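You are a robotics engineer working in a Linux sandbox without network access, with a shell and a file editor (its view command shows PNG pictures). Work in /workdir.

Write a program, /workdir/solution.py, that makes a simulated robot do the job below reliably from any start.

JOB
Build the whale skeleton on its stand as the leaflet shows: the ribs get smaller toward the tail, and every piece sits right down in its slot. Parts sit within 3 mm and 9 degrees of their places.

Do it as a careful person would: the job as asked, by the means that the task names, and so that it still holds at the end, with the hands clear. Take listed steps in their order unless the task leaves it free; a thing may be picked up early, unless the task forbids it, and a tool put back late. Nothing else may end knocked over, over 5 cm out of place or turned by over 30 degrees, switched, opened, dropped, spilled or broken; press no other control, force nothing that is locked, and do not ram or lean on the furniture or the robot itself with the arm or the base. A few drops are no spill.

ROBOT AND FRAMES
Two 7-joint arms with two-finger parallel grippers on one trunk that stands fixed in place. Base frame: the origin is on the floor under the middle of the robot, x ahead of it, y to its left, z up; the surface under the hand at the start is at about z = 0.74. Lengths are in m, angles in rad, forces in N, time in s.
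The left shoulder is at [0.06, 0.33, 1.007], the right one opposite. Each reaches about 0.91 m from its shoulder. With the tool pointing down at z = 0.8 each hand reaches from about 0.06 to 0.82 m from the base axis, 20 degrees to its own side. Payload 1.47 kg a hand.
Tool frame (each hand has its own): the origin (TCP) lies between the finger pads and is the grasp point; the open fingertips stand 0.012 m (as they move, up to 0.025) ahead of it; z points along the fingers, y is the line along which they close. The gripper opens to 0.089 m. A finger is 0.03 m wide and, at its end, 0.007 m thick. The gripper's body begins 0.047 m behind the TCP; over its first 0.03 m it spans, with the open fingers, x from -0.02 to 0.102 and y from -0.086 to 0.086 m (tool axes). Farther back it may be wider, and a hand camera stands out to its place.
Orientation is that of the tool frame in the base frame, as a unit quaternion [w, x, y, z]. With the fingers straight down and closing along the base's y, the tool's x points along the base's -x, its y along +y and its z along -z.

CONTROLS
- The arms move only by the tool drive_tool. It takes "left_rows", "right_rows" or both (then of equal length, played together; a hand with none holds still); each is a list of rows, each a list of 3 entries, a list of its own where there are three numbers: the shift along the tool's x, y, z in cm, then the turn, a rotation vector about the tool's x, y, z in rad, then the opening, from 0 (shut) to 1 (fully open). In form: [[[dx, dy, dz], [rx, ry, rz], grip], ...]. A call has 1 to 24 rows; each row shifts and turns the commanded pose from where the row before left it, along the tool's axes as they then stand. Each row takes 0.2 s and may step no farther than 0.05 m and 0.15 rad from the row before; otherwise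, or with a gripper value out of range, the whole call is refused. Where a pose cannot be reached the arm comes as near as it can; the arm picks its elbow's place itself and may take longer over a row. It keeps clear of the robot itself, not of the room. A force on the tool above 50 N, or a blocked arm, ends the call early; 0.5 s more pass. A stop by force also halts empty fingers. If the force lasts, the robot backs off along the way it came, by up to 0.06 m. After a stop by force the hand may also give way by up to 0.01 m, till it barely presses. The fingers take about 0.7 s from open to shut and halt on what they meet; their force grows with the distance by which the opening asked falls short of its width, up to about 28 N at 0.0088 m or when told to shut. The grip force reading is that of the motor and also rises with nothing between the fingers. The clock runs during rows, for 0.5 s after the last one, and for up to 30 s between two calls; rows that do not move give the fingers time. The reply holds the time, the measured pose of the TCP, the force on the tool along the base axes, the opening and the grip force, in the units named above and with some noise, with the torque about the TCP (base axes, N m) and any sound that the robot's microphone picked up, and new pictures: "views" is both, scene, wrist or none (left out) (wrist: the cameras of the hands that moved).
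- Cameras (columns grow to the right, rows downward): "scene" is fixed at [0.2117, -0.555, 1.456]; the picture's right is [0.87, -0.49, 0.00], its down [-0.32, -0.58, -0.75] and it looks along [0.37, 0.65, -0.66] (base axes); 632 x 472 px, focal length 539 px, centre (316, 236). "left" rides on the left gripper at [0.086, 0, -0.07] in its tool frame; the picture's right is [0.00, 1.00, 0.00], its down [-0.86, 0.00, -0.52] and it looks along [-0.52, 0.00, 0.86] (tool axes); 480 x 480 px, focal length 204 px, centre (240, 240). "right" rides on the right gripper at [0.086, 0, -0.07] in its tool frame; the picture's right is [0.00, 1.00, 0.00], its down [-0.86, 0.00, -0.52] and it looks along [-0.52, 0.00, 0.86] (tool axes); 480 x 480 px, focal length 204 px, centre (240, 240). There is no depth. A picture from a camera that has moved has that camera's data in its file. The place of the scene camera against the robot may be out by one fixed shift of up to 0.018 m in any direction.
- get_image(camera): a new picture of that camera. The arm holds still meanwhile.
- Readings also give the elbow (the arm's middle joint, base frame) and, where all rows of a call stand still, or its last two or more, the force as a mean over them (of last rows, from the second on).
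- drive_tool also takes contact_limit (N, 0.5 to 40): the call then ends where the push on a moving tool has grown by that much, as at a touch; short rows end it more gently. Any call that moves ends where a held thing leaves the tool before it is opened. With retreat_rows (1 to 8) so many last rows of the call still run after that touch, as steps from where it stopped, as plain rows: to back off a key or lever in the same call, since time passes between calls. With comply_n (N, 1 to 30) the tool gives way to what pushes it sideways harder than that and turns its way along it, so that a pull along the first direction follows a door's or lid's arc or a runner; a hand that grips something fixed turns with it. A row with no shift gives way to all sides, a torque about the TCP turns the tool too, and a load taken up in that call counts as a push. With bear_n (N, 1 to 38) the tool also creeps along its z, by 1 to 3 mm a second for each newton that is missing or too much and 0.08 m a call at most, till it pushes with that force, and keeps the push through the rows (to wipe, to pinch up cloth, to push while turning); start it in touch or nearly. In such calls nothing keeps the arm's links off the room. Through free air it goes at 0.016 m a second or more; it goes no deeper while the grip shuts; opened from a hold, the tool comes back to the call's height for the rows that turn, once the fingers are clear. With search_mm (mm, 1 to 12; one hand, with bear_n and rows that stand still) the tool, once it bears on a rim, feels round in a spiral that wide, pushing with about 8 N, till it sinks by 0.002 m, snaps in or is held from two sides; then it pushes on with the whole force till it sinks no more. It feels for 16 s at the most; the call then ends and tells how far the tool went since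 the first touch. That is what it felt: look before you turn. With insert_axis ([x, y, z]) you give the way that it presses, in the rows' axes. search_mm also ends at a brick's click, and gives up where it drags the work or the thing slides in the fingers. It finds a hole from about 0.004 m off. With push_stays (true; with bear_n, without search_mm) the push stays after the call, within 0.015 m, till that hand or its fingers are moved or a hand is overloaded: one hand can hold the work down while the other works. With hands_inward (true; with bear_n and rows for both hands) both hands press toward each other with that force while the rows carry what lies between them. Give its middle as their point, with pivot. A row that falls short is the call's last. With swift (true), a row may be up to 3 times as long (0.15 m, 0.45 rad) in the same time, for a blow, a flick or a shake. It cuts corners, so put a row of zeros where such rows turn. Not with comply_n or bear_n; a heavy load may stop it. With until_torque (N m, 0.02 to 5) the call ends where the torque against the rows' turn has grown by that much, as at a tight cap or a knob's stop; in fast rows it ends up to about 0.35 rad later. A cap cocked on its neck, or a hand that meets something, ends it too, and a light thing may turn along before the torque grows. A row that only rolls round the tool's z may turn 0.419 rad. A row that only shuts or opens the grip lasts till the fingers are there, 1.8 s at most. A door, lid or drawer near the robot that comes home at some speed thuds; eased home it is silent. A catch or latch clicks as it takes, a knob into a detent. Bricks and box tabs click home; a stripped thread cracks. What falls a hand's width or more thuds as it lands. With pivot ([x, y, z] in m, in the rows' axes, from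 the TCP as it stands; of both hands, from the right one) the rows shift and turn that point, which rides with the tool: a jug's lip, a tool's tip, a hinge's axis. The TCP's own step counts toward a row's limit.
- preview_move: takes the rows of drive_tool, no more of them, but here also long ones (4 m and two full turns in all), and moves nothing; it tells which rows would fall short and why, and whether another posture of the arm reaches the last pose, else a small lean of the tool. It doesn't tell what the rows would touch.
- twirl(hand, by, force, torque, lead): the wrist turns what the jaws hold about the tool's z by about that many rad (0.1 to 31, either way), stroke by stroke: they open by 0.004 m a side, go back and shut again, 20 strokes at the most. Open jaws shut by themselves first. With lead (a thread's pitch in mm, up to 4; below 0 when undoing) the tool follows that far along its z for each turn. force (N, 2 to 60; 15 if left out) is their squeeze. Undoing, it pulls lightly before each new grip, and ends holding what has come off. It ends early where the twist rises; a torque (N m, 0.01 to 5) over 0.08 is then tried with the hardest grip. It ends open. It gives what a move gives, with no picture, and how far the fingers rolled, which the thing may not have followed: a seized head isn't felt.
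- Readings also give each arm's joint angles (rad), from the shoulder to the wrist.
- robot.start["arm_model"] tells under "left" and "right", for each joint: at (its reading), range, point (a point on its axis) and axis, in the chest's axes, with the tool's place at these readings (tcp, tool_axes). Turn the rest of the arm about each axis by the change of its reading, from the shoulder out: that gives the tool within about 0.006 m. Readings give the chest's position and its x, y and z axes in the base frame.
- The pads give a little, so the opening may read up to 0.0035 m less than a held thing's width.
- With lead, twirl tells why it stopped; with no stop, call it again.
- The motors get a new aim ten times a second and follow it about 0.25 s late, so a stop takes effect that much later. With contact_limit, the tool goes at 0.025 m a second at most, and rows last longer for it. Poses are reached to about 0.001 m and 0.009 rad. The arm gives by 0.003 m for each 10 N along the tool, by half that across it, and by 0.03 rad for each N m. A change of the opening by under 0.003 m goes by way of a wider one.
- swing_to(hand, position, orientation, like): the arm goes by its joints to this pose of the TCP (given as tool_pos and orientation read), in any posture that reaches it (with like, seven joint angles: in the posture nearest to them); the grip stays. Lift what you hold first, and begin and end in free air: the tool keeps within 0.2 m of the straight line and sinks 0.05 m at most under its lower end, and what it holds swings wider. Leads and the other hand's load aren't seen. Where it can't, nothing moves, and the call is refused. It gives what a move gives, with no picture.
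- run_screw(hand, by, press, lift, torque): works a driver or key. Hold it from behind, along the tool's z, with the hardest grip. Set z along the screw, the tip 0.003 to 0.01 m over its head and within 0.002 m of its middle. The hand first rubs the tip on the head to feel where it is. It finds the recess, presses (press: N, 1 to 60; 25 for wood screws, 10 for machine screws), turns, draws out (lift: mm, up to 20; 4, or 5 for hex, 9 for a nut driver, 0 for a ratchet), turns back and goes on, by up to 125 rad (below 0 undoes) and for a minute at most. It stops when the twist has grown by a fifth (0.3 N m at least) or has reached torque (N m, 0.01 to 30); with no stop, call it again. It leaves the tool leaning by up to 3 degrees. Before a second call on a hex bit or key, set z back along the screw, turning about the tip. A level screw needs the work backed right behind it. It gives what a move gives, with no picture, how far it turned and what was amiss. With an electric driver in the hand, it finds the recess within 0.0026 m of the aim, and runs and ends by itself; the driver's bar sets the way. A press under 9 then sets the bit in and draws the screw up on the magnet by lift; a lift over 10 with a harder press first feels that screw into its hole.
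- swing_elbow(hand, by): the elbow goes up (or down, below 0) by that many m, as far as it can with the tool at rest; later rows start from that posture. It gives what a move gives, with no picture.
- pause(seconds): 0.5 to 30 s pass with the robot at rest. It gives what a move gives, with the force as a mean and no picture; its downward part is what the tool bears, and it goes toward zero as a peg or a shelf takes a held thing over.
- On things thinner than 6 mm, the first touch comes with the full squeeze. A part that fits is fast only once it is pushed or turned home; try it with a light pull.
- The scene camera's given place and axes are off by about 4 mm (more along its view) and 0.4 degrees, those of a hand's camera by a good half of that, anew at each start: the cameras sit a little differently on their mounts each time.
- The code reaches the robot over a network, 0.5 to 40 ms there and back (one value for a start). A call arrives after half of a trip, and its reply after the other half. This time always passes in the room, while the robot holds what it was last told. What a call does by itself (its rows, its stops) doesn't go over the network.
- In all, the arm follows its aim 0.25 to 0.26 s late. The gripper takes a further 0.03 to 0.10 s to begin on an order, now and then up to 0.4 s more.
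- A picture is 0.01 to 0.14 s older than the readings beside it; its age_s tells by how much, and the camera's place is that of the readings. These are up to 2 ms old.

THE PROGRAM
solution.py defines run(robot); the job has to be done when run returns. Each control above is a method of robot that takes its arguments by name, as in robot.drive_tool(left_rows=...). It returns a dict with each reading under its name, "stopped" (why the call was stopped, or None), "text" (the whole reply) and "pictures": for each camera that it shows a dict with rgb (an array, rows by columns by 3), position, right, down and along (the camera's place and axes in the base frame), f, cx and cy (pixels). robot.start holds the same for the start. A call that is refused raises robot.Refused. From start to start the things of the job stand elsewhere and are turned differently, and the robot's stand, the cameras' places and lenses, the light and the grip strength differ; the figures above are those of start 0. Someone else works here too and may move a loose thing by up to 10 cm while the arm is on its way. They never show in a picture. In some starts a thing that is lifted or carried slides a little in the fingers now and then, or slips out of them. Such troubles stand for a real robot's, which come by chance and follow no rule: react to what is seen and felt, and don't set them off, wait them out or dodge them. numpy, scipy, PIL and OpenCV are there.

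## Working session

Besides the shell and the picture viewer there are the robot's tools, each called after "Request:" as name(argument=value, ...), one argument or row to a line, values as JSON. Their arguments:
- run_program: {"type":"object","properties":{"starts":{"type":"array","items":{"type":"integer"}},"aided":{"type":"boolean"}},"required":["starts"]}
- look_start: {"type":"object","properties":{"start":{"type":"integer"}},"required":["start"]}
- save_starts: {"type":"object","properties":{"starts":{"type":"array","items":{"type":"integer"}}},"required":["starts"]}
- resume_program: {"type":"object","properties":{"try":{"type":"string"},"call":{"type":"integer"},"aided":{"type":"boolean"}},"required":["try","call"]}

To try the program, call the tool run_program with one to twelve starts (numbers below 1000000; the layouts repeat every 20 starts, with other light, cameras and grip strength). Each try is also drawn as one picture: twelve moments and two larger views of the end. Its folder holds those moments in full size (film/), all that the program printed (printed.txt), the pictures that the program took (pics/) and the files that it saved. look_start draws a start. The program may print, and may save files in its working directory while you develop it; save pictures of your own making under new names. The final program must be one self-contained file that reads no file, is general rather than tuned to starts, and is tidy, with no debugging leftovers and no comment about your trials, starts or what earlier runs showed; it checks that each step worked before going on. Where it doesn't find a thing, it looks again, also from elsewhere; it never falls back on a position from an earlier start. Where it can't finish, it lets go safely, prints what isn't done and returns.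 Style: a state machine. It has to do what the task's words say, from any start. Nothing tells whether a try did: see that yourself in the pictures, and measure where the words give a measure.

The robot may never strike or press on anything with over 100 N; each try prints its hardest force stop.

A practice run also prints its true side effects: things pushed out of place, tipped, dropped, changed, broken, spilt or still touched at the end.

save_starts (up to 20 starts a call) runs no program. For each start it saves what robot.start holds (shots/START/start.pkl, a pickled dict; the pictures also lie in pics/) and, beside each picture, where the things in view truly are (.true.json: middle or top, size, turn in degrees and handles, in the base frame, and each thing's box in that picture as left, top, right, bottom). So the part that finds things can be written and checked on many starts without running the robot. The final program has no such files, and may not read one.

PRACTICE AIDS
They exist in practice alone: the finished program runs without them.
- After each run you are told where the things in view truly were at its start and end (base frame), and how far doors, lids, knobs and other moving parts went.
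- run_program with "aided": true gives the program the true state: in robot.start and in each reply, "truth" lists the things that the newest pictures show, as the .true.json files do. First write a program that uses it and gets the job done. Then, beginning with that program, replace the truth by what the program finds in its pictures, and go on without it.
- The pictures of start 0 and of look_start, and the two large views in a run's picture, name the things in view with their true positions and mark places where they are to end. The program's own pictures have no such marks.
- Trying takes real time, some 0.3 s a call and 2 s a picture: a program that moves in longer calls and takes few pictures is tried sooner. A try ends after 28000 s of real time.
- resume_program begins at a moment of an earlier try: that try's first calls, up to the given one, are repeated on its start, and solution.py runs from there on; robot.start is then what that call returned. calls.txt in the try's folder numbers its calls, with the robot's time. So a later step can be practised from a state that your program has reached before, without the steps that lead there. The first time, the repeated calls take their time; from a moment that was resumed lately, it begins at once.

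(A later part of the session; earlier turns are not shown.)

```bash
cd /workdir && cat src/i_find.py src/j_scene.py; cat dev/hooks.py dev/drops.py dev/fallen.py
```

```text
# ---------------------------------------------------------------- finding things

TABLE_HEIGHT = 740.0  # roughly, as the task gives it


def largest_region(mask):
    labels, count = ndimage.label(mask)
    return labels == 1 + np.argmax(np.bincount(labels.ravel(), minlength=2)[1:]) if count else mask


def find_mat_tone(view):
    """The tone of the largest green patch in the picture; None if there is none."""
    tone = tones(view.rgb)
    lit = view.uncovered() & (tone[..., 2] > 3.2)
    if lit.sum() < 5000:
        return None
    patch = largest_region(lit & (tone[..., 0] < min(np.percentile(tone[lit, 0], 4) + 0.1, -0.08)))
    return np.median(tone[patch], axis=0) if patch.sum() > 4000 else None


def level_map(views, colour, height, cell):
    """Points on a level plane within the arms' reach, and the share of the views that show the colour there."""
    points = np.mgrid[0:1100:cell, -900:900:cell, 0:1].transpose(1, 2, 3, 0)[:, :, 0] + height * UP
    votes, count = np.zeros((2, *points.shape[:2]))
    for view in views:
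        pixels = view.project(points)
        usable = sample(np.float32(view.uncovered()), pixels) * (np.linalg.norm(points - view.eye, axis=2) < 750)
        votes += usable * sample(view.colours[colour], pixels)
        count += usable
    return points, votes / np.maximum(count, 0.9)


def bounding_rectangle(points):
    """The pose, with y along the longer sides and to the robot's left, and the half size of a box round level points."""
    middle, size, degrees = cv2.minAreaRect(np.float32(points[:, :2]))
    degrees = (degrees + 90 * (size[0] > size[1]) + 90) % 180 - 90
    return shift(*middle, points[0, 2]) @ turn('z', degrees), np.sort(size) / 2


class Mat:
    def __init__(self, pose, half_size):
        self.pose, self.half_size = pose, half_size


def find_mat(views, height):
    points, share = level_map(views, 'mat', height, 4)
    region = largest_region(ndimage.binary_opening(ndimage.binary_closing(share > 0.45, iterations=3), iterations=3))
    return Mat(*bounding_rectangle(points[region])) if region.sum() > 4000 else None


def find_base(views, mat):
    """The base: the stained patch on the mat that best fits its shape; None if none does."""
    fits = []
    for view in views:
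        points, share = level_map([view], 'stained', mat.pose[2, 3] + BASE_HEIGHT, 3)
        on_mat = (np.abs(transform(invert(mat.pose), points)[..., :2]) < mat.half_size + 20).all(axis=2)
        region = largest_region(ndimage.binary_opening(on_mat & (share > 0.4), iterations=2))
        if region.sum() > 1000:
            pose = bounding_rectangle(points[region])[0]
            fits.append(Fit(views, [Piece(BASE, pose)], Leeway(pose, (8, 10, 8), (0.02, 0.02, 3))))
    best = max(fits, key=lambda fit: fit.score, default=None)
    return Piece(BASE, best.pose) if best and best.score > 0.3 else None


class Rest:
    """A family of poses at rest: an attitude, how far it may tilt, and how high over the mat its lowest point may be."""

    def __init__(self, attitude, tilt, lift):
        self.attitude, self.tilt, self.lift = attitude, tilt, lift

    def orientations(self, count):
        yaws = Rotation.from_rotvec(RANDOM.uniform(0, 2 * np.pi, (count, 1)) * UP)
        tilts = Rotation.from_rotvec(RANDOM.normal(0, np.radians(self.tilt), (count, 3)) * (1 - UP))
        flips = Rotation.from_rotvec(np.pi * RANDOM.integers(2, size=(count, 1)) * [0, 1, 0])
        return (yaws * tilts).as_matrix() @ self.attitude[:3, :3] @ flips.as_matrix()


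STANDING = Rest(ACROSS, 0, 0)
LYING = Rest(np.eye(4), 0, BASE_HEIGHT)
LEANING = Rest(np.eye(4), 15, BASE_HEIGHT)
ANYHOW = Rest(np.eye(4), 80, 150)


class Hull:
    """The cells of a box in which all views could have something of one colour, other than the known pieces."""

    CELL = 2.5

    def __init__(self, views, colour, mat, floor, half_size, height, known):
        self.mat = mat
        self.corner = floor @ shift(*-half_size) @ np.diag([self.CELL] * 3 + [1])
        shape = (np.r_[2 * half_size, height] / self.CELL).astype(int)
        usable = [view.uncovered([piece for piece in known if piece.kind.colour == colour]) for view in views]
        against = [1 - view.colours[colour] * np.maximum(view.covered_by(mat.pose, mat.half_size - 5), view.standing_out)
                   for view in views]
        self.cells = np.zeros(shape, np.float32)
        for cells in np.array_split(np.indices(shape, np.int16).reshape(3, -1).T, 40):
            misses, count = np.zeros((2, len(cells)), np.float32)
            for view, usable_here, against_here in zip(views, usable, against):
                pixels = view.project(transform(self.corner, cells + 0.5))
                at = tuple(np.clip(pixels[:, ::-1], 0, np.array(view.rgb.shape[:2]) - 1).astype(int).T)
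                misses += usable_here[at] * against_here[at]
                count += usable_here[at]
                cells, misses, count = (values[misses < 4] for values in (cells, misses, count))
            self.cells[tuple(cells.T)] = np.exp(-(misses / (0.5 + 0.08 * count)) ** 2) * ramp(count, 1, 3)
        for piece in known:
            self.clear(piece)

    def index(self, points):
        cells = np.floor(transform(invert(self.corner), points)).astype(int)
        inside = ((cells >= 0) & (cells < self.cells.shape)).all(axis=-1)
        return tuple(np.moveaxis(cells * inside[..., None], -1, 0)), inside

    def clear(self, piece):
        """Takes a piece, and a little round it, out of the hull."""
        taken = np.zeros(self.cells.shape, bool)
        taken[self.index(transform(piece.pose, piece.kind.surface))[0]] = True
        self.cells[ndimage.maximum_filter(taken, 3)] = 0

    def candidates(self, kind, rest, count):
        """Distinct poses of one family in which the kind fills the hull best."""
        filled = transform(self.corner, np.argwhere(self.cells > 0.5) + 0.5)
        if len(filled) < 10:
            return []
        smooth = ndimage.gaussian_filter(self.cells, 0.6)
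        inner, outer = template(kind, rest)

        def fill(poses, points):
            index, inside = self.index(transform_each(poses, points))
            return (smooth[index] * inside).mean(axis=1)

        def scores(poses):
            lowest = transform_each(poses, kind.edges[0])[..., 2].min(axis=1) - self.mat.pose[2, 3]
            misplaced = np.maximum(0, np.maximum(-lowest - 1, lowest - rest.lift - 1))
            return fill(poses, inner) - 0.7 * fill(poses, outer) - 0.05 * misplaced

        def guesses():
            poses = np.tile(np.eye(4), (30000, 1, 1))
            poses[:, :3, :3] = RANDOM.choice(rest.orientations(2000), len(poses))
            poses[:, :3, 3] = RANDOM.choice(filled, len(poses)) - (poses[:, :3, :3] @ RANDOM.choice(inner, len(poses))[..., None])[..., 0]
            if rest is STANDING:
                poses[:, 2, 3] = self.mat.pose[2, 3] - kind.surface[:, 1].min()
            for points, keep in ((inner[:6], 4000), (inner[6:26], 800)):
                poses = poses[np.argsort(-fill(poses, points))[:keep]]
            return poses[np.argsort(-scores(poses))[:30]]

        poses = np.vstack([guesses() for _ in range(10)])
        best = scores(poses)
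        freedom = np.array([0.7, 0.7, 0.7 * (rest.lift > 0), *np.array([rest.tilt > 0, rest.tilt > 0, 1]) / kind.radius])
        for width in np.geomspace(3, 0.7, 40):
            steps = motions(width * freedom * RANDOM.normal(size=(len(poses), 6)) * (RANDOM.random((len(poses), 6)) < 0.6))
            middles = transform_each(poses, kind.middle[None])[:, 0]
            steps[:, :3, 3] += middles - (steps[:, :3, :3] @ middles[..., None])[..., 0]
            trial_scores = scores(steps @ poses)
            better = trial_scores > best
            poses[better], best[better] = (steps @ poses)[better], trial_scores[better]
        chosen = []
        for pose in poses[np.argsort(-best)[:np.sum(best > 0.2)]]:
            if len(chosen) < count and all(mismatch(kind, pose, other) > 5 for other in chosen):
                chosen.append(pose)
        return chosen


def template(kind, rest):
    """Points on a piece and points just round it, without those that rails would hide."""
    plate = kind.plates[0]
    rim, normals = plate.rim(2.0)
    band = rim + 5 * normals
    band = band[cKDTree(rim).query(band)[0] > 4]
    lowest = rim[:, 1].min() + RAIL_HEIGHT if rest is STANDING else -np.inf
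    return (np.pad(RANDOM.choice(points[points[:, 1] > lowest], 70), ((0, 0), (0, 1))) for points in (plate.inside(1.0), band))


def mismatch(kind, first, second):
    """How far the corners of a piece move between two poses, as the root of the mean square."""
    corners = kind.edges[0]
    return min(np.sqrt(np.mean(np.sum((transform(first @ twin, corners) - transform(second, corners)) ** 2, axis=1)))
               for twin in kind.twins)


def fit_loose(views, piece, shifts, turns, others):
    """Fits a piece that is not held, in the views nearest to it."""
    nearest = sorted((view for view in views if view.sees(piece.middle[None])[0]),
                     key=lambda view: np.linalg.norm(view.eye - piece.middle))[:8]
    return Fit(nearest, [piece], Leeway(frame(piece.middle), shifts, turns), others)


def find_piece(views, hull, kind, known, rests):
    """A piece of one kind in the hull, checked against the edges in the views; None if there is none."""
    yaw = np.degrees(3 / kind.radius) + 1
    fits = []
    for rest in rests:
        tilt = 1.5 if rest is STANDING else 2 * yaw
        for pose in hull.candidates(kind, rest, 4):
            piece = Piece(kind, pose)
            rails = [rails_of(piece)] if rest is STANDING else []
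            fit = fit_loose(views, piece, (3, 3, 4 if rest.lift else 1), (tilt, tilt, yaw), known + rails)
            facing = sum(abs(unit(view.eye - piece.middle) @ fit.pose[:3, 2]) > 0.25 for view in fit.views)
            if fit.count > 100 and facing and not any(
                    other.kind is kind and mismatch(kind, fit.pose, other.pose) < 4 for other in known):
                fits.append(fit)
                if fit.score > 0.62 and rest is STANDING:
                    break
        if any(fit.score > 0.62 for fit in fits):
            break
    best = max(fits, key=lambda fit: fit.score, default=None)
    if not best or best.score < 0.5:
        return None
    if kind is SKULL:  # its outline is the same either way up, so the edges of its cap count too
        turned = fit_loose(views, Piece(kind, best.pose @ turn('y', 180)), (1, 1, 1), (1, 1, 1), known)
        best = max(best, turned, key=lambda fit: fit.score * np.sqrt(fit.count))
    return Piece(kind, best.pose)

# ---------------------------------------------------------------- what is known of the table

class Scene:
    """The mat, the base, the racks, and the pieces that are not in a hand."""

    def __init__(self, mat, base):
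        self.mat, self.base = mat, base
        self.pieces, self.racks = [], []
        self.unseen = 120.0  # how high over the mat things may stand that are not found yet

    def things(self):
        return [self.base, *self.pieces, *self.racks]

    def stand(self):
        """The base and all that is seated on it."""
        return [self.base] + [piece for piece in self.pieces if piece.step]

    def whale(self):
        """The spine and all that is seated on it."""
        return [piece for piece in self.pieces if piece.step and piece.kind is not LEG]

    def space(self, without=None):
        points = np.vstack([thing.surface for thing in self.things() if thing is not without])
        return Space(self.mat, points, self.mat.pose[2, 3] + self.unseen)

    def on_base(self, *point):
        return transform(self.base.pose, np.array(point, float))

    def on_mat(self, *point):
        return transform(self.mat.pose, np.array(point, float))

    def move_stand(self, motion):
        for piece in self.stand():
            piece.pose = motion @ piece.pose

    def take_stock(self, views, kinds):
        """Finds the pieces in their racks, the largest first."""
        hulls = {colour: Hull(views, colour, self.mat, self.mat.pose, self.mat.half_size, self.unseen + 10, [self.base])
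                 for colour in {kind.colour for kind in kinds}}
        for kind in sorted(kinds, key=lambda kind: -kind.radius):
            rest = LYING if kind in FLAT_KINDS else STANDING
            piece = find_piece(views, hulls[kind.colour], kind, [self.base, *self.pieces], [rest])
            if piece:
                hulls[kind.colour].clear(piece)
                self.pieces.append(piece)
                self.racks.append(rails_of(piece))
                if kind is SPINE and piece.pose[:3, 0] @ self.base.pose[:3, 1] < 0:
                    self.base.pose = self.base.pose @ turn('z', 180)
        self.unseen = 0.0

    def search(self, views, centre, kind):
        """A piece of the kind that is not known yet, lying anyhow round a point of the mat; None if there is none."""
        half_size = np.full(2, 110 + kind.radius)
        hull = Hull(views, kind.colour, self.mat, frame(centre - 10 * UP), half_size, 190, [self.base, *self.pieces])
        return find_piece(views, hull, kind, [self.base, *self.pieces], [STANDING, LYING, LEANING, ANYHOW])

    def fit(self, views, pieces, point, shifts, turns, held=()):
        """Fits pieces as one, with a leeway along the base's axes and about a point."""
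        return Fit(views, pieces, Leeway(frame(point, self.base.pose[:3, :3]), shifts, turns), [*self.things(), *held])

    def follow_stand(self, views, point, play, held=()):
        """Takes the stand to where the views show it, within some play of where it was. Tells whether they show it."""
        fit = self.fit(views, self.stand(), point, (play, play, 0.05), (0, 0, 0.4 * play), held)
        if fit.score > 0.4:
            self.move_stand(fit.motion)
        return fit.score > 0.4

    def tilt(self, views, end, held=()):
        """By how many degrees the whale is tipped over the front leg (end 1) or the rear leg (end -1)."""
        fit = self.fit(views, self.whale(), self.on_base(0, end * LEG_PLACE, LEG_HEIGHT), (0.6, 0.6, 0.2), (3, 1, 0.7), held)
        return abs(np.degrees(fit.deviation[3])) if fit.score > 0.35 else np.inf

    def is_level(self, views, tolerance, held=()):
        return not self.whale() or all(self.tilt(views, end, held) < tolerance for end in (1, -1))

    def fit_seated(self, views, piece, slack=1):
        turns = slack * min(1.5, 100 / piece.kind.radius) * np.ones(3)
        return self.fit(views, [piece], piece.pose[:3, 3], slack * np.array([0.7, 0.7, 3]), turns)


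import sys as _sys, io as _io, traceback as _tb, base64 as _b64
np.set_printoptions(suppress=True,precision=2,linewidth=220)
_G=globals()
def _dump(b):
    names={id(v):k for k,v in _G.items() if isinstance(v,(Kind,type)) and (isinstance(v,Kind) or v.__module__==Kind.__module__)}
    class P(_pickle.Pickler):
        def persistent_id(s,o): return 'robot' if o is b.arms[0].robot else names.get(id(o))
    f=_io.BytesIO();d={k:v for k,v in b.__dict__.items() if not callable(v)};d['overviews']=[];P(f).dump(d);return f.getvalue()
def _load(b,data):
    rob=b.arms[0].robot
    class U(_pickle.Unpickler):
        def persistent_load(s,k): return rob if k=='robot' else _G[k]
    b.__dict__.update(U(_io.BytesIO(data)).load())
TR=[];SNAP={}
def tr(*a): TR.append(' '.join(str(x) for x in a))
def instrument(b,rec):
    def now():
        for l in rec.log[::-1]:
            if isinstance(l[2],dict) and 't' in l[2]: return l[2]['t']
    def wrap(name):
        f=getattr(b,name)
        def g():
            n=len(rec.log)-1;tr(f'[{n} {now():.0f}s] {name}',(b.step.name if b.step and name in('approach','relay') else ''));rec.note('state',name)
            if name not in('overview','survey'): SNAP[n,name]=_dump(b)
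            if name=='approach':
                q=b.grasp;tr(f"      {q.arm.side} cost {q.cost:.2f} lean {lean(q.take):.0f} {lean(q.put):.0f} yaw {lean_and_yaw(q.take)[1]:.0f} {lean_and_yaw(q.put)[1]:.0f} w {q.width} open {q.opening} tool {q.tool[:3,3]} at {q.piece.middle}")
            try: return f()
            except Setback as s: tr('   !! SETBACK',s,'->',s.state,'tcp',b.arm.pose[:3,3],'q',np.round(np.degrees(b.arm.posture)));raise
        setattr(b,name,g)
    for name in STATES:
        if hasattr(b,name): wrap(name)
    init=getattr(Fit,'_orig',Fit.__init__);Fit._orig=init
    def fit(s,views,pieces,*a,**k):
        init(s,views,pieces,*a,**k);fr=_sys._getframe(1)
        if fr.f_code.co_name in('fit','<genexpr>','fit_loose','fit_within'): fr=fr.f_back
        tr(f"      fit {fr.f_code.co_name:12} {pieces[0].kind.name[:10]:10} v{len(views)} s{s.score:5.2f} n{s.count:<4} {s.deviation[:3]} {np.degrees(s.deviation[3:])}"+(f" at {s.pose[:3,3]}" if fr.f_code.co_name=='find_piece' else ''))
    Fit.__init__=fit
    look=getattr(Arm,'_orig',Arm.look);Arm._orig=look
    def lk(a):
        v=look(a);v.call=len(rec.log)-1;s=f"    pic {v.call} {a.side[0]} {a.pose[:3,3]} err {(a.pose-a.aim)[:3,3]} w{a.width:.1f}"
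        T=rec.truth or []
        if a.grasp:
            mid=b.held().middle
            for t in sorted([t for t in T if a.grasp.piece.kind.name in t['name']],key=lambda t:np.linalg.norm(np.array(t['centre'])*1000-mid))[:1]:
                z=b.held().surface[:,2];bb=b.held().surface;s+=f" | held true-model {np.array(t['centre'])*1000-(bb.min(0)+bb.max(0))/2} tilt {t['tilt']}"
        s+=''.join(f" | spine {t['centre']} tilt {t['tilt']}" for t in T if 'spine' in t['name'] and t['tilt'] and t['centre'][2]>.8)
        tr(s);return v
    Arm.look=lk
    def wrap_pass(name):
        pl=getattr(b,name)
        def pass_ledge(*a):
            q=b.grasp;nom=b.scene.base.pose@b.step.seat;before=(b.held().pose-nom)[:3,3];r=pl(*a)
            tr(f"    [{len(rec.log)-1}] ledge {a[0]} {'ok' if r else 'MISS'} held-seat {before} -> {(b.held().pose-nom)[:3,3]} goal-seat {(q.goal-nom)[:2,3]}");return r
        setattr(b,name,pass_ledge)
    wrap_pass('pass_by_touch');wrap_pass('pass_by_tapping');wrap_pass('pass_by_feel');wrap_pass('pass_by_sight')
STATES='overview survey seek find_stand choose approach grip lift carry align insert verify examine dropped blocked put_back press_spine inspect give_up relay lay_aside'.split()
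RESUME=None
def dev_setup(b,rec): b.SETBACKS_A_STEP=7
def run(robot):
    rec=Recorder(robot)
    try:
        if RESUME:
            b=Builder.__new__(Builder);a=Arm.__new__(Arm);a.robot=rec;b.arms=[a];_load(b,_b64.b64decode(RESUME[1]))
        else: b=Builder(rec)
        instrument(b,rec);dev_setup(b,rec)
        b.run(RESUME[0] if RESUME else 'overview')
    except Exception: print(_tb.format_exc());tr(_tb.format_exc())
    finally:
        rec.save();open('trace.txt','w').write('\n'.join(TR)+'\n');_pickle.dump(SNAP,open('snap.pkl','wb'));print('calls',len(rec.log),'real',round(rec.log[-1][3]))

def wanted(step): return step.on_spine
def dev_setup(b,rec):
    b.SETBACKS_A_STEP=9
    rng=np.random.default_rng(int(abs(sum(rec.start['left_joint angles'])+sum(rec.start['left_force'])*7+sum(rec.start['right_force'])*3)*1e4))
    done=set();fuse=[None];carry=b.carry;drive=Arm.drive;give_up=b.give_up
    def c():
        if b.step not in done and not b.grasp.relay and wanted(b.step): done.add(b.step);fuse[0]=int(rng.integers(2,14))
        try: return carry()
        finally: fuse[0]=None
    def d(a,poses,**o):
        if fuse[0] is None: return drive(a,poses,**o)
        k=max(0,min(fuse[0],len(poses)-7));fuse[0]=None;poses=poses[:k+4]
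        st=[offset(p,q) for p,q in zip([a.aim]+poses,poses)]
        rows=[[(s[:3]/10).tolist(),s[3:].tolist(),0. if i<k else min(1,(a.grasp.width+10)/89)] for i,s in enumerate(st)]
        a.read(a.robot.drive_tool(**{a.side+'_rows':rows}));a.aim=a.pose;a.opening=a.grasp.width+10
        raise Setback('dropped',f'TEST DROP at row {k}')
    skipped=set();loose=b.loose_pieces;todo=b.left_to_do
    b.loose_pieces=lambda:[p for p in loose() if not hasattr(p,'dead')];b.left_to_do=lambda:[s for s in todo() if s not in skipped]
    def g():
        if b.step and b.step.on_spine and not b.arm.grasp and b.presses<4:
            print('SKIP',b.step.name);tr('SKIP',b.step.name);skipped.add(b.step)
            if b.step.kind is JAW: skipped.add(b.steps[-1])
            for p in b.loose_pieces()[:1]: p.dead=1
            b.places=[];return 'choose'
        return give_up()
    ch=b.choose
    def choose():
        if b.step in done and b.step not in skipped and b.step in todo() and b.loose_pieces():
            p=b.loose_pieces()[0];q=invert(b.scene.base.pose)@p.pose;m=transform(q,p.kind.middle)
            tr(f'   LIES {p.kind.name} at {m} tilt {np.degrees(np.arccos(abs(q[2,2]))):.0f} low {p.surface[:,2].min()-b.scene.mat.pose[2,3]:.1f}')
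        return ch()
    b.carry=c;Arm.drive=d;b.give_up=g;b.choose=choose;b.inspect=lambda:'end'
    if NO_RELAY: b.relay=g
NO_RELAY=False
exec(open('/workdir/dev/replay.py').read())
def fallen(runs):
    "yields (run, call, builder, piece) for each piece found by seek"
    for r in runs:
        for d in sorted(glob.glob(f'/workdir/runs/{r}*')):
            run=os.path.basename(d);rep=Replay(run);S=snaps(run);ks=list(S)
            for i,k in enumerate(ks[:-1]):
                if k[1]=='seek' and ks[i+1][1]=='choose' and ks[i-1][1]=='dropped':
                    b0=restore(run,k[0],'seek',rep);b=restore(run,ks[i+1][0],'choose',rep)
                    if len(b.scene.pieces)>len(b0.scene.pieces): yield run,ks[i+1][0],b,b.scene.pieces[0]
def describe(b,p):
    q=invert(b.scene.base.pose)@p.pose;m=transform(q,p.kind.middle)
    return f'{p.kind.name[:11]:11} at {m.round()!s:18} tilt {np.degrees(np.arccos(min(1,abs(q[2,2])))):3.0f} up {q[2,1]:5.2f} head {np.degrees(np.arctan2(q[1,1],q[0,1])):5.0f} low {p.surface[:,2].min()-b.scene.mat.pose[2,3]:5.1f}'
```

```bash
cd /workdir && cat tmp/r2.py tmp/r3.py tmp/r4.py; cat dev/replay.py dev/mock.py dev/mkresume.py; ls runs | tail -30
```

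```text
exec(open('/workdir/dev/fallen.py').read())
part=int(sys.argv[1]);only=sys.argv[2:]
def show(g): return f'{g.arm.side[0]} cost {g.cost:.1f} w {g.width:.1f} lean {lean(g.take):.0f} {lean(g.put):.0f} to {(invert(b.scene.base.pose)@g.goal)[:2,3].round()}' if g else '---'
for i,(run,call,b,p) in enumerate(fallen(['031'])):
    if (i%2!=part and part<2) or only and f'{run[-3:]}:{call}' not in only: continue
    t=time.time();sp=b.scene.space(p);g=choose_grasp(sp,b.arms,list_grasps(sp,p,p.kind.holds,b.seats()));how='direct'
    if not g: how='stand';g=choose_righting(sp,b.arms,p)
    if not g: how='lay';g=choose_laying(sp,b.arms,p)
    if how!="direct": print(run[-3:],call,describe(b,p),how,show(g),f'{time.time()-t:.0f}s',flush=True)
exec(open('/workdir/dev/fallen.py').read())
only=sys.argv[1:] or '100:383 100:1274 103:551 103:676 107:617 107:684 111:613 111:1051 112:254 112:301 112:369 112:569 112:649'.split();ims=[]
for run,call,b,p in fallen(['031']):
    if f'{run[-3:]}:{call}' not in only: continue
    sp=b.scene.space(p);normal=p.pose[:3,2]*np.copysign(1,p.pose[2,2]);release=tipped(p.pose,p.middle,normal,UP,35)
    P=sorted(list_grasps(sp,p,list_rough_holds(p),[raised(release,300)]),key=lambda g:g.cost)
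    why=collections.Counter()
    for g in P[:50]:
        ok=[a for a in b.arms if a.chain.solve([g.take,g.take@shift(z=-HOVER)])[1].all() and -a.sign*g.take[1,3]<290]
        why['reach' if not ok else 'lift' if g.lifted(sp) is None else 'climb' if all(find_climb(sp,a.chain,g.take@shift(z=-HOVER),hand_boxes(g.opening)) is None for a in ok) else 'ok']+=1
    print(run[-3:],call,describe(b,p),'z',p.pose[2,2].round(2),len(P),dict(why),flush=True)
    c=pic_calls(b,0,call)[-3];im=np.ascontiguousarray(overlay(view_at(b,c),[p],z=2,crop=360));cv2.putText(im,f'{run[-3:]}:{call}',(3,14),0,.5,(255,0,0));ims.append(im)
sheet(ims,5,scale=.83)
exec(open('/workdir/dev/fallen.py').read())
only=sys.argv[1:]
for run,call,b,p in fallen(['031']):
    if f'{run[-3:]}:{call}' not in only: continue
    sp=b.scene.space(p);T=[t for t in b.scene.things() if t is not p];print(run,call,describe(b,p));inv=invert(b.scene.base.pose)
    for hi,hold in enumerate(list_rough_holds(p)):
        res=[]
        for degrees,half in itertools.product(np.arange(-90,91,7.5),(0,180)):
            turned=hold.frame@turn('y',degrees)@turn('z',half)
            if lean(p.pose@turned)>70: continue
            patch=transform(invert(turned)@hold.frame,hold.patch)
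            for aside in hold.aside+np.arange(-20,15,2):
                tool=turned@shift(-aside,0,-fingertip(hold.width));on=np.abs(patch[:,0]+aside)<15
                if on.sum()<(14 if hold in p.kind.holds else len(patch)): continue
                least=max(np.sort(patch[on,2])[6],patch[:,2].min()+2.5);cl=hand_boxes(hold.width+1.5,hold.width+7);bx=hand_boxes(hold.width,hold.width+7)
                own=free_advance(tool,cl[:14],p.kind.surface,.1)+1
                if own<least: continue
                W=p.pose@tool;fl=(lowest_point(W,bx)-sp.floor-.8)/-W[2,2];ob=free_advance(W,bx,sp.points,1.5)
                res.append((min(fl,ob)-least,degrees,half,aside,W,fl-least,least,bx))
        for r in sorted(res,key=lambda r:-r[0])[:3]:
            W,bx=r[4],r[7];lim=sorted((round(free_advance(W,bx[k:k+1],t.surface,1.5)-r[6],1),t.kind.name,k) for t in T for k in range(18))[:3]
            print('  hold',hi,f'w{hold.width:.1f} slack {r[0]:.1f} deg {r[1]} half {r[2]} aside {r[3]} lean {lean(W):.0f} z',(inv@W)[:3,2],'x',(inv@W)[:3,0],f'floor {r[5]:.1f}',lim)
# offline replay of a logged run (same code => same decisions)
exec(open('/workdir/dev/load.py').read())
exec(open('/workdir/dev/recorder.py').read());exec(open('/workdir/dev/hooks.py').read())
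class Refused(Exception): pass
class EndOfLog(Exception): pass
class Replay:
    Refused=Refused
    def __init__(s,run,at=0):
        s.log,s.notes=getlog(run);s.start=unpack(s.log[0][2]);s.i=at
    def __getattr__(s,name):
        def call(**kw):
            s.i+=1
            if s.i>=len(s.log) or s.log[s.i][0]!=name: raise EndOfLog(f'{s.i} {name}')
            r=s.log[s.i][2]
            if isinstance(r,str): raise Refused(r)
            return unpack(r)
        return call
def rundir(run): return glob.glob(f'/workdir/runs/{run}*')[0]
def snaps(run): return pickle.load(open(rundir(run)+'/snap.pkl','rb'))
def restore(run,call,state=None,rep=None):
    "builder as it was at the last state entry at or before this call"
    S=snaps(run);key=[k for k in S if k[0]<=call and state in(None,k[1])][-1]
    rep=rep or Replay(run);rep.i=key[0];rec=Recorder(rep);b=Builder.__new__(Builder);a=Arm.__new__(Arm);a.robot=rec;b.arms=[a];_load(b,S[key]);b.rec=rec;b.rep=rep;b.key=key;return b
def view_at(b,call):
    log=b.rep.log;side=log[call][1]['camera'];a=[a for a in b.arms if a.side==side][0]
    last=[l[2] for l in log[:call] if isinstance(l[2],dict) and 't' in l[2]][-1];keep=(a.pose,a.width,a.posture);a.read(last)
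    v=View(a,unpack(log[call][2])['pictures'][side]);v.call=call;v.truth=log[call][2].get('truth');a.pose,a.width,a.posture=keep;return v
def pic_calls(b,lo=0,hi=1e9): return [i for i,l in enumerate(b.rep.log) if l[0]=='get_image' and lo<=i<=hi]
# kinematic dry run with mocked vision
exec(open('/workdir/dev/load.py').read())
class Refused(Exception): pass
class Mock:
    Refused=Refused
    def __init__(s,n):
        s.start=pickle.load(open(f'/workdir/shots/{n}/start.pkl','rb'));s.t=0;s.calls=0;s.pics=0;s.swings=0
        s.pose={h:rpose(s.start,h) for h in ('left','right')};s.w={h:89. for h in s.pose};s.ch={h:Chain(s.start,h) for h in s.pose};s.near=1e9
    def reply(s,stopped=None):
        r={'stopped':stopped,'text':'','t':s.t};s.calls+=1
        s.near=min(s.near,np.linalg.norm((s.pose['left']-s.pose['right'])[:2,3]))
        for h,p in s.pose.items():
            x,y,z,w=Rotation.from_matrix(p[:3,:3]).as_quat();r[h+'_orientation']=[w,x,y,z];r[h+'_tool_pos']=p[:3,3]/1000;r[h+'_gripper_width']=s.w[h]/1000;r[h+'_joint angles']=s.ch[h].solve([p])[0][0]
        return r
    def drive_tool(s,left_rows=None,right_rows=None,**kw):
        h='left' if left_rows else 'right';rows=left_rows or right_rows;ps=[]
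        assert len(rows)<=24
        for d,r,g in rows:
            assert np.linalg.norm(d)<=5 and np.linalg.norm(r)<=.15,(d,r)
            s.pose[h]=nudged(s.pose[h],np.r_[np.array(d)*10,r]);ps.append(s.pose[h]);s.t+=max(.2,np.linalg.norm(d)/2.5*('contact_limit' in kw))
        s.t+=.5;s.w[h]=g*89 if g>0 else s.b.grasp.width
        ok=s.ch[h].solve(ps)[1]
        if not ok.all(): print('   UNREACHED',h,ps[np.argmin(ok)][:3,3])
        return s.reply()
    def swing_to(s,hand,position,orientation,like):
        w,x,y,z=orientation;s.pose[hand]=frame(np.array(position)*1000,Rotation.from_quat([x,y,z,w]).as_matrix());s.t+=3.5;s.swings+=1
        if not s.ch[hand].solve([s.pose[hand]])[1][0]: print('   UNREACHED swing',position)
        return s.reply()
    def swing_elbow(s,**k): return s.reply()
class FV:
    def __init__(s,a): s.arm=a;s.tool=a.pose;s.eye=(a.pose@CAMERA)[:3,3]
def _look(a): a.robot.pics+=1;return FV(a)
Arm.look=_look
class Fit:
    def __init__(s,views,pieces,leeway,others=(),tries=3): s.score=.8;s.count=200;s.motion=np.eye(4);s.pose=pieces[0].pose;s.deviation=np.zeros(6);s.views=views
def dry(n,verbose=True,builder=None):
    global find_mat_tone,find_mat,find_base,calibrate
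    mat,half,base,P=known_layout(MS[n]);M=MS[n]
    find_mat_tone=lambda v:1;find_mat=lambda v,h:Mat(shift(M[0]+14,M[1]-40,h),np.array([162,382.]));find_base=lambda v,m:Piece(BASE,base)
    def calibrate(v,a,b): print('  survey views',[sum(x.arm is y for x in v) for y in a]);return 1
    def stock(s,v,k): s.pieces=P;s.racks=[rails_of(p) for p in P];s.unseen=0
    Scene.take_stock=stock
    r=Mock(n);b=Builder(r);r.b=b;t=time.time()
    ap=b.approach
    def approach():
        g=b.grasp
        if verbose or lean(g.take)>1: print(f"  {b.step.name:30}{g.arm.side:6} cost {g.cost:5.2f} lean {lean(g.take):3.0f} {lean(g.put):3.0f} yaw {lean_and_yaw(g.take)[1]:5.0f} {lean_and_yaw(g.put)[1]:5.0f} open {g.opening} tool {g.tool[:3,3]} t {r.t:.0f}")
        return ap()
    b.approach=approach
    b.run();print('start',n,M,'sim',round(r.t),'calls',r.calls,'pics',r.pics,'swings',r.swings,'near',round(r.near),'cpu',round(time.time()-t));return b
if __name__=='__main__':
    for n in sys.argv[1:]: dry(int(n),len(sys.argv)<4)
# mkresume.py RUN CALL [STATE [extra files]] : builds solution.py that resumes from that snapshot
exec(open('/workdir/dev/replay.py').read())
import subprocess
run,call=sys.argv[1],int(sys.argv[2]);state=sys.argv[3] if len(sys.argv)>3 and sys.argv[3]!='-' else None
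class Ledge: pass
b=restore(run,call,state)
if b.scene:
    for p in b.scene.things():
        p.pose=frame(p.pose[:3,3],Rotation.from_matrix(p.pose[:3,:3]).as_matrix())
    for p in b.scene.stand()[1:]: p.pose=b.scene.base.pose@p.step.seat
new={s.name:s for s in leaflet_steps()}
b.steps=list(new.values());b.step=b.step and new[b.step.name];b.setbacks=collections.Counter()
for p in b.scene.pieces: p.step=p.step and new[p.step.name]
fresh=Builder(b.rep)
for k,v in fresh.__dict__.items(): b.__dict__.setdefault(k,v)
for p in b.scene.racks: p.kind.ledges=()
key=b.key;del b.rec,b.rep,b.key
open('/workdir/tmp/resume.py','w').write(f"RESUME=({key[1]!r},{_b64.b64encode(_dump(b))!r})\n")
subprocess.run(['/workdir/build.sh','dev','tmp/resume.py',*sys.argv[4:]]);print('resume at',key)
024_start10
025_start20
025_start21
025_start22
025_start23
025_start24
025_start25
025_start26
025_start27
025_start28
025_start29
026_start21
027_start21
028_start30
028_start31
028_start32
028_start33
028_start34
028_start35
028_start36
028_start37
028_start38
028_start39
029_start37
030_start37
031_start100
031_start103
031_start107
031_start111
031_start112
```

```bash
cd /workdir && time python3 tmp/r4.py 103:551 107:617 112:569 2>&1 | cut -c1-230
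```

```text
031_start103 551 wide tail b at [-83. 150. -13.]   tilt  12 up -0.21 head     3 low   0.8
  hold 0 w12.0 slack -37.4 deg 37.5 half 180 aside -10 lean 65 z [-0.9  -0.05 -0.43] x [-0.43 -0.03  0.9 ] floor 6.7 [(np.float64(-37.4), 'large rib', 0), (np.float64(-36.6), 'spine', 14), (np.float64(-36.5), 'large rib', 7)]
  hold 0 w12.0 slack -37.4 deg 37.5 half 180 aside -8 lean 65 z [-0.9  -0.05 -0.43] x [-0.43 -0.03  0.9 ] floor 2.5 [(np.float64(-37.4), 'large rib', 0), (np.float64(-37.0), 'base', 14), (np.float64(-36.5), 'large rib', 7)]
  hold 0 w12.0 slack -39.0 deg 45.0 half 180 aside 10 lean 57 z [-0.84 -0.04 -0.54] x [-0.54 -0.04  0.84] floor -24.0 [(np.float64(-39.0), 'base', 14), (np.float64(-38.7), 'base', 7), (np.float64(-38.6), 'large rib', 7)]
  hold 2 w46.0 slack -15.8 deg -45.0 half 180 aside -6.0 lean 46 z [-0.11 -0.71 -0.7 ] x [ 0.19 -0.7   0.69] floor -2.4 [(np.float64(-15.8), 'large rib', 10), (np.float64(-0.7), 'base', 8), (np.float64(-0.0), 'rails', 0)]
  hold 2 w46.0 slack -15.8 deg -45.0 half 0 aside 6.0 lean 46 z [-0.11 -0.71 -0.7 ] x [-0.19  0.7  -0.69] floor -2.4 [(np.float64(-15.8), 'large rib', 3), (np.float64(-12.9), 'rails', 16), (np.float64(-12.6), 'rails', 16)]
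  hold 2 w46.0 slack -17.0 deg -52.5 half 180 aside -8.0 lean 53 z [-0.08 -0.79 -0.6 ] x [ 0.2  -0.6   0.77] floor -1.9 [(np.float64(-17.0), 'large rib', 10), (np.float64(0.8), 'rails', 1), (np.float64(1.9), 'rails', 0)]
  hold 4 w44.0 slack -1.3 deg 37.5 half 0 aside -12.0 lean 25 z [ 0.43  0.03 -0.9 ] x [0.9  0.05 0.43] floor 10.2 [(np.float64(-1.3), 'rails', 8), (np.float64(0.5), 'rails', 9), (np.float64(7.7), 'flipper piece', 14)]
  hold 4 w44.0 slack -1.3 deg 37.5 half 180 aside 12.0 lean 25 z [ 0.43  0.03 -0.9 ] x [-0.9  -0.05 -0.43] floor 10.2 [(np.float64(-1.3), 'rails', 1), (np.float64(0.5), 'rails', 2), (np.float64(7.7), 'flipper piece', 14)]
  hold 4 w44.0 slack -1.7 deg 37.5 half 0 aside -10.0 lean 25 z [ 0.43  0.03 -0.9 ] x [0.9  0.05 0.43] floor 9.3 [(np.float64(-1.7), 'rails', 2), (np.float64(-1.3), 'rails', 2), (np.float64(-1.3), 'rails', 8)]
  hold 6 w46.0 slack -10.3 deg -30.0 half 0 aside 6.0 lean 30 z [ 0.03 -0.49 -0.87] x [-0.05  0.87 -0.49] floor 2.4 [(np.float64(-10.3), 'large rib', 3), (np.float64(-9.6), 'rails', 8), (np.float64(-9.3), 'rails', 7)]
  hold 6 w46.0 slack -10.3 deg -30.0 half 180 aside -6.0 lean 30 z [ 0.03 -0.49 -0.87] x [ 0.05 -0.87  0.49] floor 2.4 [(np.float64(-10.3), 'large rib', 10), (np.float64(-9.6), 'rails', 1), (np.float64(-9.3), 'rails', 0)]
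  hold 6 w46.0 slack -10.5 deg -22.5 half 0 aside 2.0 lean 22 z [ 0.02 -0.37 -0.93] x [-0.06  0.93 -0.37] floor 1.0 [(np.float64(-10.5), 'large rib', 3), (np.float64(-10.4), 'base', 1), (np.float64(-10.3), 'rails', 7)]
031_start107 617 wide tail b at [-79. -69. -15.]   tilt  14 up -0.15 head    25 low   0.2
  hold 0 w12.0 slack -57.4 deg -30.0 half 0 aside -10 lean 69 z [-0.88 -0.31 -0.35] x [-0.26 -0.31  0.92] floor -23.9 [(np.float64(-57.4), 'small rib', 14), (np.float64(-55.3), 'base', 14), (np.float64(-36.9), 'base', 7)]
  hold 0 w12.0 slack -57.4 deg -30.0 half 0 aside -8 lean 69 z [-0.88 -0.31 -0.35] x [-0.26 -0.31  0.92] floor -29.2 [(np.float64(-57.4), 'small rib', 14), (np.float64(-57.2), 'base', 14), (np.float64(-36.9), 'base', 7)]
  hold 0 w12.0 slack -57.6 deg -37.5 half 0 aside 14 lean 62 z [-0.84 -0.27 -0.47] x [-0.37 -0.35  0.86] floor -45.1 [(np.float64(-57.6), 'small rib', 14), (np.float64(-57.1), 'base', 14), (np.float64(-37.6), 'base', 7)]
  hold 1 w46.0 slack -22.8 deg -60.0 half 180 aside -8.0 lean 49 z [ 0.23 -0.72 -0.65] x [ 0.39 -0.55  0.74] floor 0.3 [(np.float64(-22.8), 'base', 7), (np.float64(-21.6), 'base', 8), (np.float64(-20.2), 'base', 10)]
  hold 1 w46.0 slack -22.8 deg -60.0 half 0 aside 8.0 lean 49 z [ 0.23 -0.72 -0.65] x [-0.39  0.55 -0.74] floor -14.2 [(np.float64(-22.8), 'base', 0), (np.float64(-21.6), 'base', 1), (np.float64(-20.2), 'base', 3)]
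  hold 1 w46.0 slack -23.5 deg -52.5 half 0 aside 6.0 lean 42 z [ 0.18 -0.64 -0.74] x [-0.41  0.64 -0.65] floor -0.2 [(np.float64(-23.5), 'base', 0), (np.float64(-22.3), 'base', 1), (np.float64(-20.5), 'base', 2)]
  hold 3 w44.0 slack 1.3 deg -37.5 half 0 aside 12.0 lean 30 z [ 0.37  0.35 -0.86] x [-0.84 -0.27 -0.47] floor 1.3 [(np.float64(1.6), 'rails', 1), (np.float64(1.7), 'rails', 1), (np.float64(2.6), 'rails', 0)]
  hold 3 w44.0 slack 1.3 deg -37.5 half 180 aside -12.0 lean 30 z [ 0.37  0.35 -0.86] x [0.84 0.27 0.47] floor 1.3 [(np.float64(1.6), 'rails', 8), (np.float64(1.7), 'rails', 8), (np.float64(2.6), 'rails', 7)]
  hold 3 w44.0 slack 0.7 deg -7.5 half 0 aside -2.0 lean 11 z [-0.1   0.17 -0.98] x [-0.91 -0.41  0.03] floor 0.7 [(np.float64(1.3), 'rails', 0), (np.float64(1.5), 'rails', 0), (np.float64(2.5), 'rails', 1)]
  hold 5 w12.7 slack -61.5 deg -37.5 half 0 aside 8 lean 62 z [-0.81 -0.35 -0.48] x [-0.44 -0.19  0.88] floor -29.8 [(np.float64(-61.5), 'small rib', 14), (np.float64(-58.0), 'base', 14), (np.float64(-54.6), 'small rib', 16)]
  hold 5 w12.7 slack -63.3 deg -37.5 half 0 aside 6 lean 62 z [-0.81 -0.35 -0.48] x [-0.44 -0.19  0.88] floor -26.1 [(np.float64(-63.3), 'small rib', 14), (np.float64(-54.6), 'small rib', 16), (np.float64(-54.5), 'base', 14)]
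  hold 5 w12.7 slack -65.1 deg -37.5 half 0 aside 4 lean 62 z [-0.81 -0.35 -0.48] x [-0.44 -0.19  0.88] floor -22.4 [(np.float64(-65.1), 'small rib', 14), (np.float64(-54.6), 'small rib', 16), (np.float64(-50.7), 'base', 14)]
  hold 6 w46.2 slack -17.7 deg -60.0 half 0 aside 8.0 lean 49 z [ 0.32 -0.68 -0.66] x [-0.28  0.6  -0.75] floor -15.7 [(np.float64(-17.7), 'wide tail bone', 14), (np.float64(-17.4), 'base', 0), (np.float64(-16.5), 'base', 3)]
  hold 6 w46.2 slack -17.7 deg -60.0 half 180 aside -8.0 lean 49 z [ 0.32 -0.68 -0.66] x [ 0.28 -0.6   0.75] floor 2.7 [(np.float64(-17.7), 'wide tail bone', 14), (np.float64(-17.4), 'base', 7), (np.float64(-16.5), 'base', 10)]
  hold 6 w46.2 slack -18.4 deg -52.5 half 180 aside -8.0 lean 41 z [ 0.28 -0.59 -0.75] x [ 0.32 -0.68  0.66] floor 3.7 [(np.float64(-18.4), 'base', 7), (np.float64(-17.2), 'base', 8), (np.float64(-15.4), 'base', 9)]
  hold 8 w44.1 slack -7.5 deg -7.5 half 0 aside -12.0 lean 2 z [-0.02 -0.01 -1.  ] x [-0.92 -0.4   0.03] floor 3.0 [(np.float64(-7.5), 'rails', 0), (np.float64(-7.2), 'rails', 0), (np.float64(-6.7), 'rails', 7)]
  hold 8 w44.1 slack -7.5 deg -7.5 half 0 aside -6.0 lean 2 z [-0.02 -0.01 -1.  ] x [-0.92 -0.4   0.03] floor 2.8 [(np.float64(-7.5), 'rails', 0), (np.float64(-7.2), 'rails', 0), (np.float64(-6.3), 'rails', 1)]
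  hold 8 w44.1 slack -7.5 deg -7.5 half 0 aside -4.0 lean 2 z [-0.02 -0.01 -1.  ] x [-0.92 -0.4   0.03] floor 2.8 [(np.float64(-7.5), 'rails', 0), (np.float64(-7.2), 'rails', 0), (np.float64(-6.3), 'rails', 1)]
031_start112 569 wide tail b at [-82. 149. -13.]   tilt  12 up -0.20 head     0 low   1.1
  hold 0 w12.0 slack -36.7 deg 37.5 half 180 aside -10 lean 64 z [-0.9   0.01 -0.44] x [-0.44 -0.01  0.9 ] floor 7.0 [(np.float64(-36.7), 'base', 7), (np.float64(-35.5), 'base', 8), (np.float64(-35.0), 'spine', 14)]
  hold 0 w12.0 slack -36.7 deg 37.5 half 180 aside -8 lean 64 z [-0.9   0.01 -0.44] x [-0.44 -0.01  0.9 ] floor 2.9 [(np.float64(-36.7), 'base', 7), (np.float64(-35.5), 'base', 8), (np.float64(-34.4), 'base', 14)]
  hold 0 w12.0 slack -37.9 deg 45.0 half 180 aside 10 lean 57 z [-0.83  0.01 -0.55] x [-0.55 -0.01  0.83] floor -23.2 [(np.float64(-37.9), 'base', 14), (np.float64(-37.1), 'spine', 14), (np.float64(-36.6), 'base', 7)]
  hold 2 w46.0 slack -7.4 deg -52.5 half 180 aside -6.0 lean 53 z [-0.12 -0.78 -0.61] x [ 0.16 -0.62  0.77] floor -3.6 [(np.float64(-7.4), 'large rib', 14), (np.float64(-2.2), 'rails', 2), (np.float64(-1.7), 'rails', 1)]
  hold 2 w46.0 slack -7.4 deg -52.5 half 180 aside -8.0 lean 53 z [-0.12 -0.78 -0.61] x [ 0.16 -0.62  0.77] floor -1.1 [(np.float64(-7.4), 'large rib', 14), (np.float64(-1.0), 'base', 7), (np.float64(-0.5), 'base', 8)]
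  hold 2 w46.0 slack -7.4 deg -52.5 half 180 aside -4.0 lean 53 z [-0.12 -0.78 -0.61] x [ 0.16 -0.62  0.77] floor -6.2 [(np.float64(-7.4), 'large rib', 14), (np.float64(-4.6), 'rails', 2), (np.float64(-4.0), 'rails', 1)]
  hold 4 w44.0 slack 8.9 deg 15.0 half 180 aside 12.0 lean 4 z [ 0.06  0.01 -1.  ] x [-1.    0.   -0.06] floor 8.9 [(np.float64(27.9), 'base', 0), (np.float64(27.9), 'base', 1), (np.float64(27.9), 'base', 2)]
  hold 4 w44.0 slack 3.9 deg 7.5 half 180 aside 12.0 lean 4 z [-0.07  0.01 -1.  ] x [-1.    0.    0.07] floor 7.0 [(np.float64(3.9), 'rails', 9), (np.float64(12.3), 'rails', 2), (np.float64(27.7), 'base', 0)]
  hold 4 w44.0 slack 0.4 deg 22.5 half 180 aside 12.0 lean 11 z [ 0.19  0.01 -0.98] x [-0.98  0.   -0.19] floor 9.2 [(np.float64(0.4), 'rails', 9), (np.float64(28.1), 'base', 0), (np.float64(28.1), 'base', 1)]
  hold 6 w46.1 slack -13.1 deg -37.5 half 0 aside 4.0 lean 37 z [ 0.  -0.6 -0.8] x [-0.   0.8 -0.6] floor 0.7 [(np.float64(-13.1), 'rails', 8), (np.float64(-12.5), 'rails', 7), (np.float64(-11.3), 'rails', 9)]
  hold 6 w46.1 slack -13.1 deg -37.5 half 180 aside -4.0 lean 37 z [ 0.  -0.6 -0.8] x [ 0.  -0.8  0.6] floor 0.7 [(np.float64(-13.1), 'rails', 1), (np.float64(-12.5), 'rails', 0), (np.float64(-11.3), 'rails', 2)]
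  hold 6 w46.1 slack -13.9 deg -45.0 half 180 aside -6.0 lean 44 z [ 0.   -0.7  -0.72] x [ 0.   -0.72  0.7 ] floor 1.2 [(np.float64(-13.9), 'rails', 1), (np.float64(-13.0), 'rails', 0), (np.float64(-12.1), 'rails', 2)]
real	0m15.600s
user	0m14.917s
sys	0m0.872s
```

```bash
cd /workdir && time python3 dev/mock.py 0 2>&1 | cut -c1-200
```

```text
  survey views [9, 9]
  front leg                     left   cost  0.28 lean   0   0 yaw   -90  -180 open 19 tool [ 0.   97.07  0.  ] t 92
  rear leg                      left   cost  0.28 lean   0   0 yaw   -90  -180 open 19 tool [ 0.   97.07  0.  ] t 127
  spine                         left   cost  0.34 lean   0   0 yaw   -90   -90 open 19 tool [ 6.   28.07  0.  ] t 161
  large rib in notch 2          left   cost  0.18 lean   0   0 yaw    -0   -90 open 26 tool [-0.   35.55 -8.  ] t 200
  large rib in notch 3          left   cost  0.28 lean   0   0 yaw    -0    90 open 26 tool [-0.   35.55 -8.  ] t 231
  large rib in notch 4          left   cost  0.28 lean   0   0 yaw   180    90 open 26 tool [ 0.   35.55  8.  ] t 260
  medium rib in notch 5         left   cost  0.28 lean   0   0 yaw   180    90 open 26 tool [ 0.   35.55  8.  ] t 290
  medium rib in notch 6         left   cost  0.28 lean   0   0 yaw    -0    90 open 26 tool [-0.   35.55 -8.  ] t 321
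  small rib in notch 7          left   cost  0.28 lean   0   0 yaw    -0    90 open 26 tool [-0.   35.55 -8.  ] t 350
  small rib in notch 8          left   cost  0.46 lean  15  15 yaw   180    90 open 26 tool [ 0.   36.77  3.39] t 381
  flipper piece in notch 1      left   cost  0.18 lean   0   0 yaw   180   -90 open 26 tool [ 0.   35.55  8.  ] t 412
  wide tail bone in notch 9     left   cost  0.28 lean   0   0 yaw    -0    90 open 26 tool [-0.   35.55 -8.  ] t 443
  wide tail bone in notch 10    right  cost  0.18 lean   0   0 yaw   180    90 open 26 tool [ 0.   35.55  8.  ] t 473
  wide tail bone in notch 11    right  cost  0.18 lean   0   0 yaw   180    90 open 26 tool [ 0.   35.55  8.  ] t 509
  narrow tail bone in notch 12  left   cost  0.36 lean  15  15 yaw    -0    90 open 26 tool [ -0.    32.43 -12.82] t 540
  narrow tail bone in notch 13  left   cost  0.18 lean   0   0 yaw    -0    90 open 26 tool [-0.   35.55 -8.  ] t 577
  fluke                         right  cost  0.32 lean   0   0 yaw   143   143 open 46 tool [ 24.   -12.    20.55] t 607
fluke, grip: the fingers did not get the piece
Traceback (most recent call last):
  File "/workdir/dev/mock.py", line 52, in <module>
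    for n in sys.argv[1:]: dry(int(n),len(sys.argv)<4)
                           ~~~^^^^^^^^^^^^^^^^^^^^^^^^
  File "/workdir/dev/mock.py", line 50, in dry
    b.run();print('start',n,M,'sim',round(r.t),'calls',r.calls,'pics',r.pics,'swings',r.swings,'near',round(r.near),'cpu',round(time.time()-t));return b
    ~~~~~^^
  File "/workdir/src/k_machine.py", line 29, in run
    state = getattr(self, state)()
  File "/workdir/src/k_machine.py", line 220, in seek
    piece = scene.search(views, centre, kind)
  File "/workdir/src/j_scene.py", line 55, in search
    hull = Hull(views, kind.colour, self.mat, frame(centre - 10 * UP), half_size, 190, [self.base, *self.pieces])
  File "/workdir/src/i_find.py", line 94, in __init__
    usable = [view.uncovered([piece for piece in known if piece.kind.colour == colour]) for view in views]
              ^^^^^^^^^^^^^^
AttributeError: 'FV' object has no attribute 'uncovered'
real	0m26.297s
user	0m26.425s
sys	0m0.068s
```

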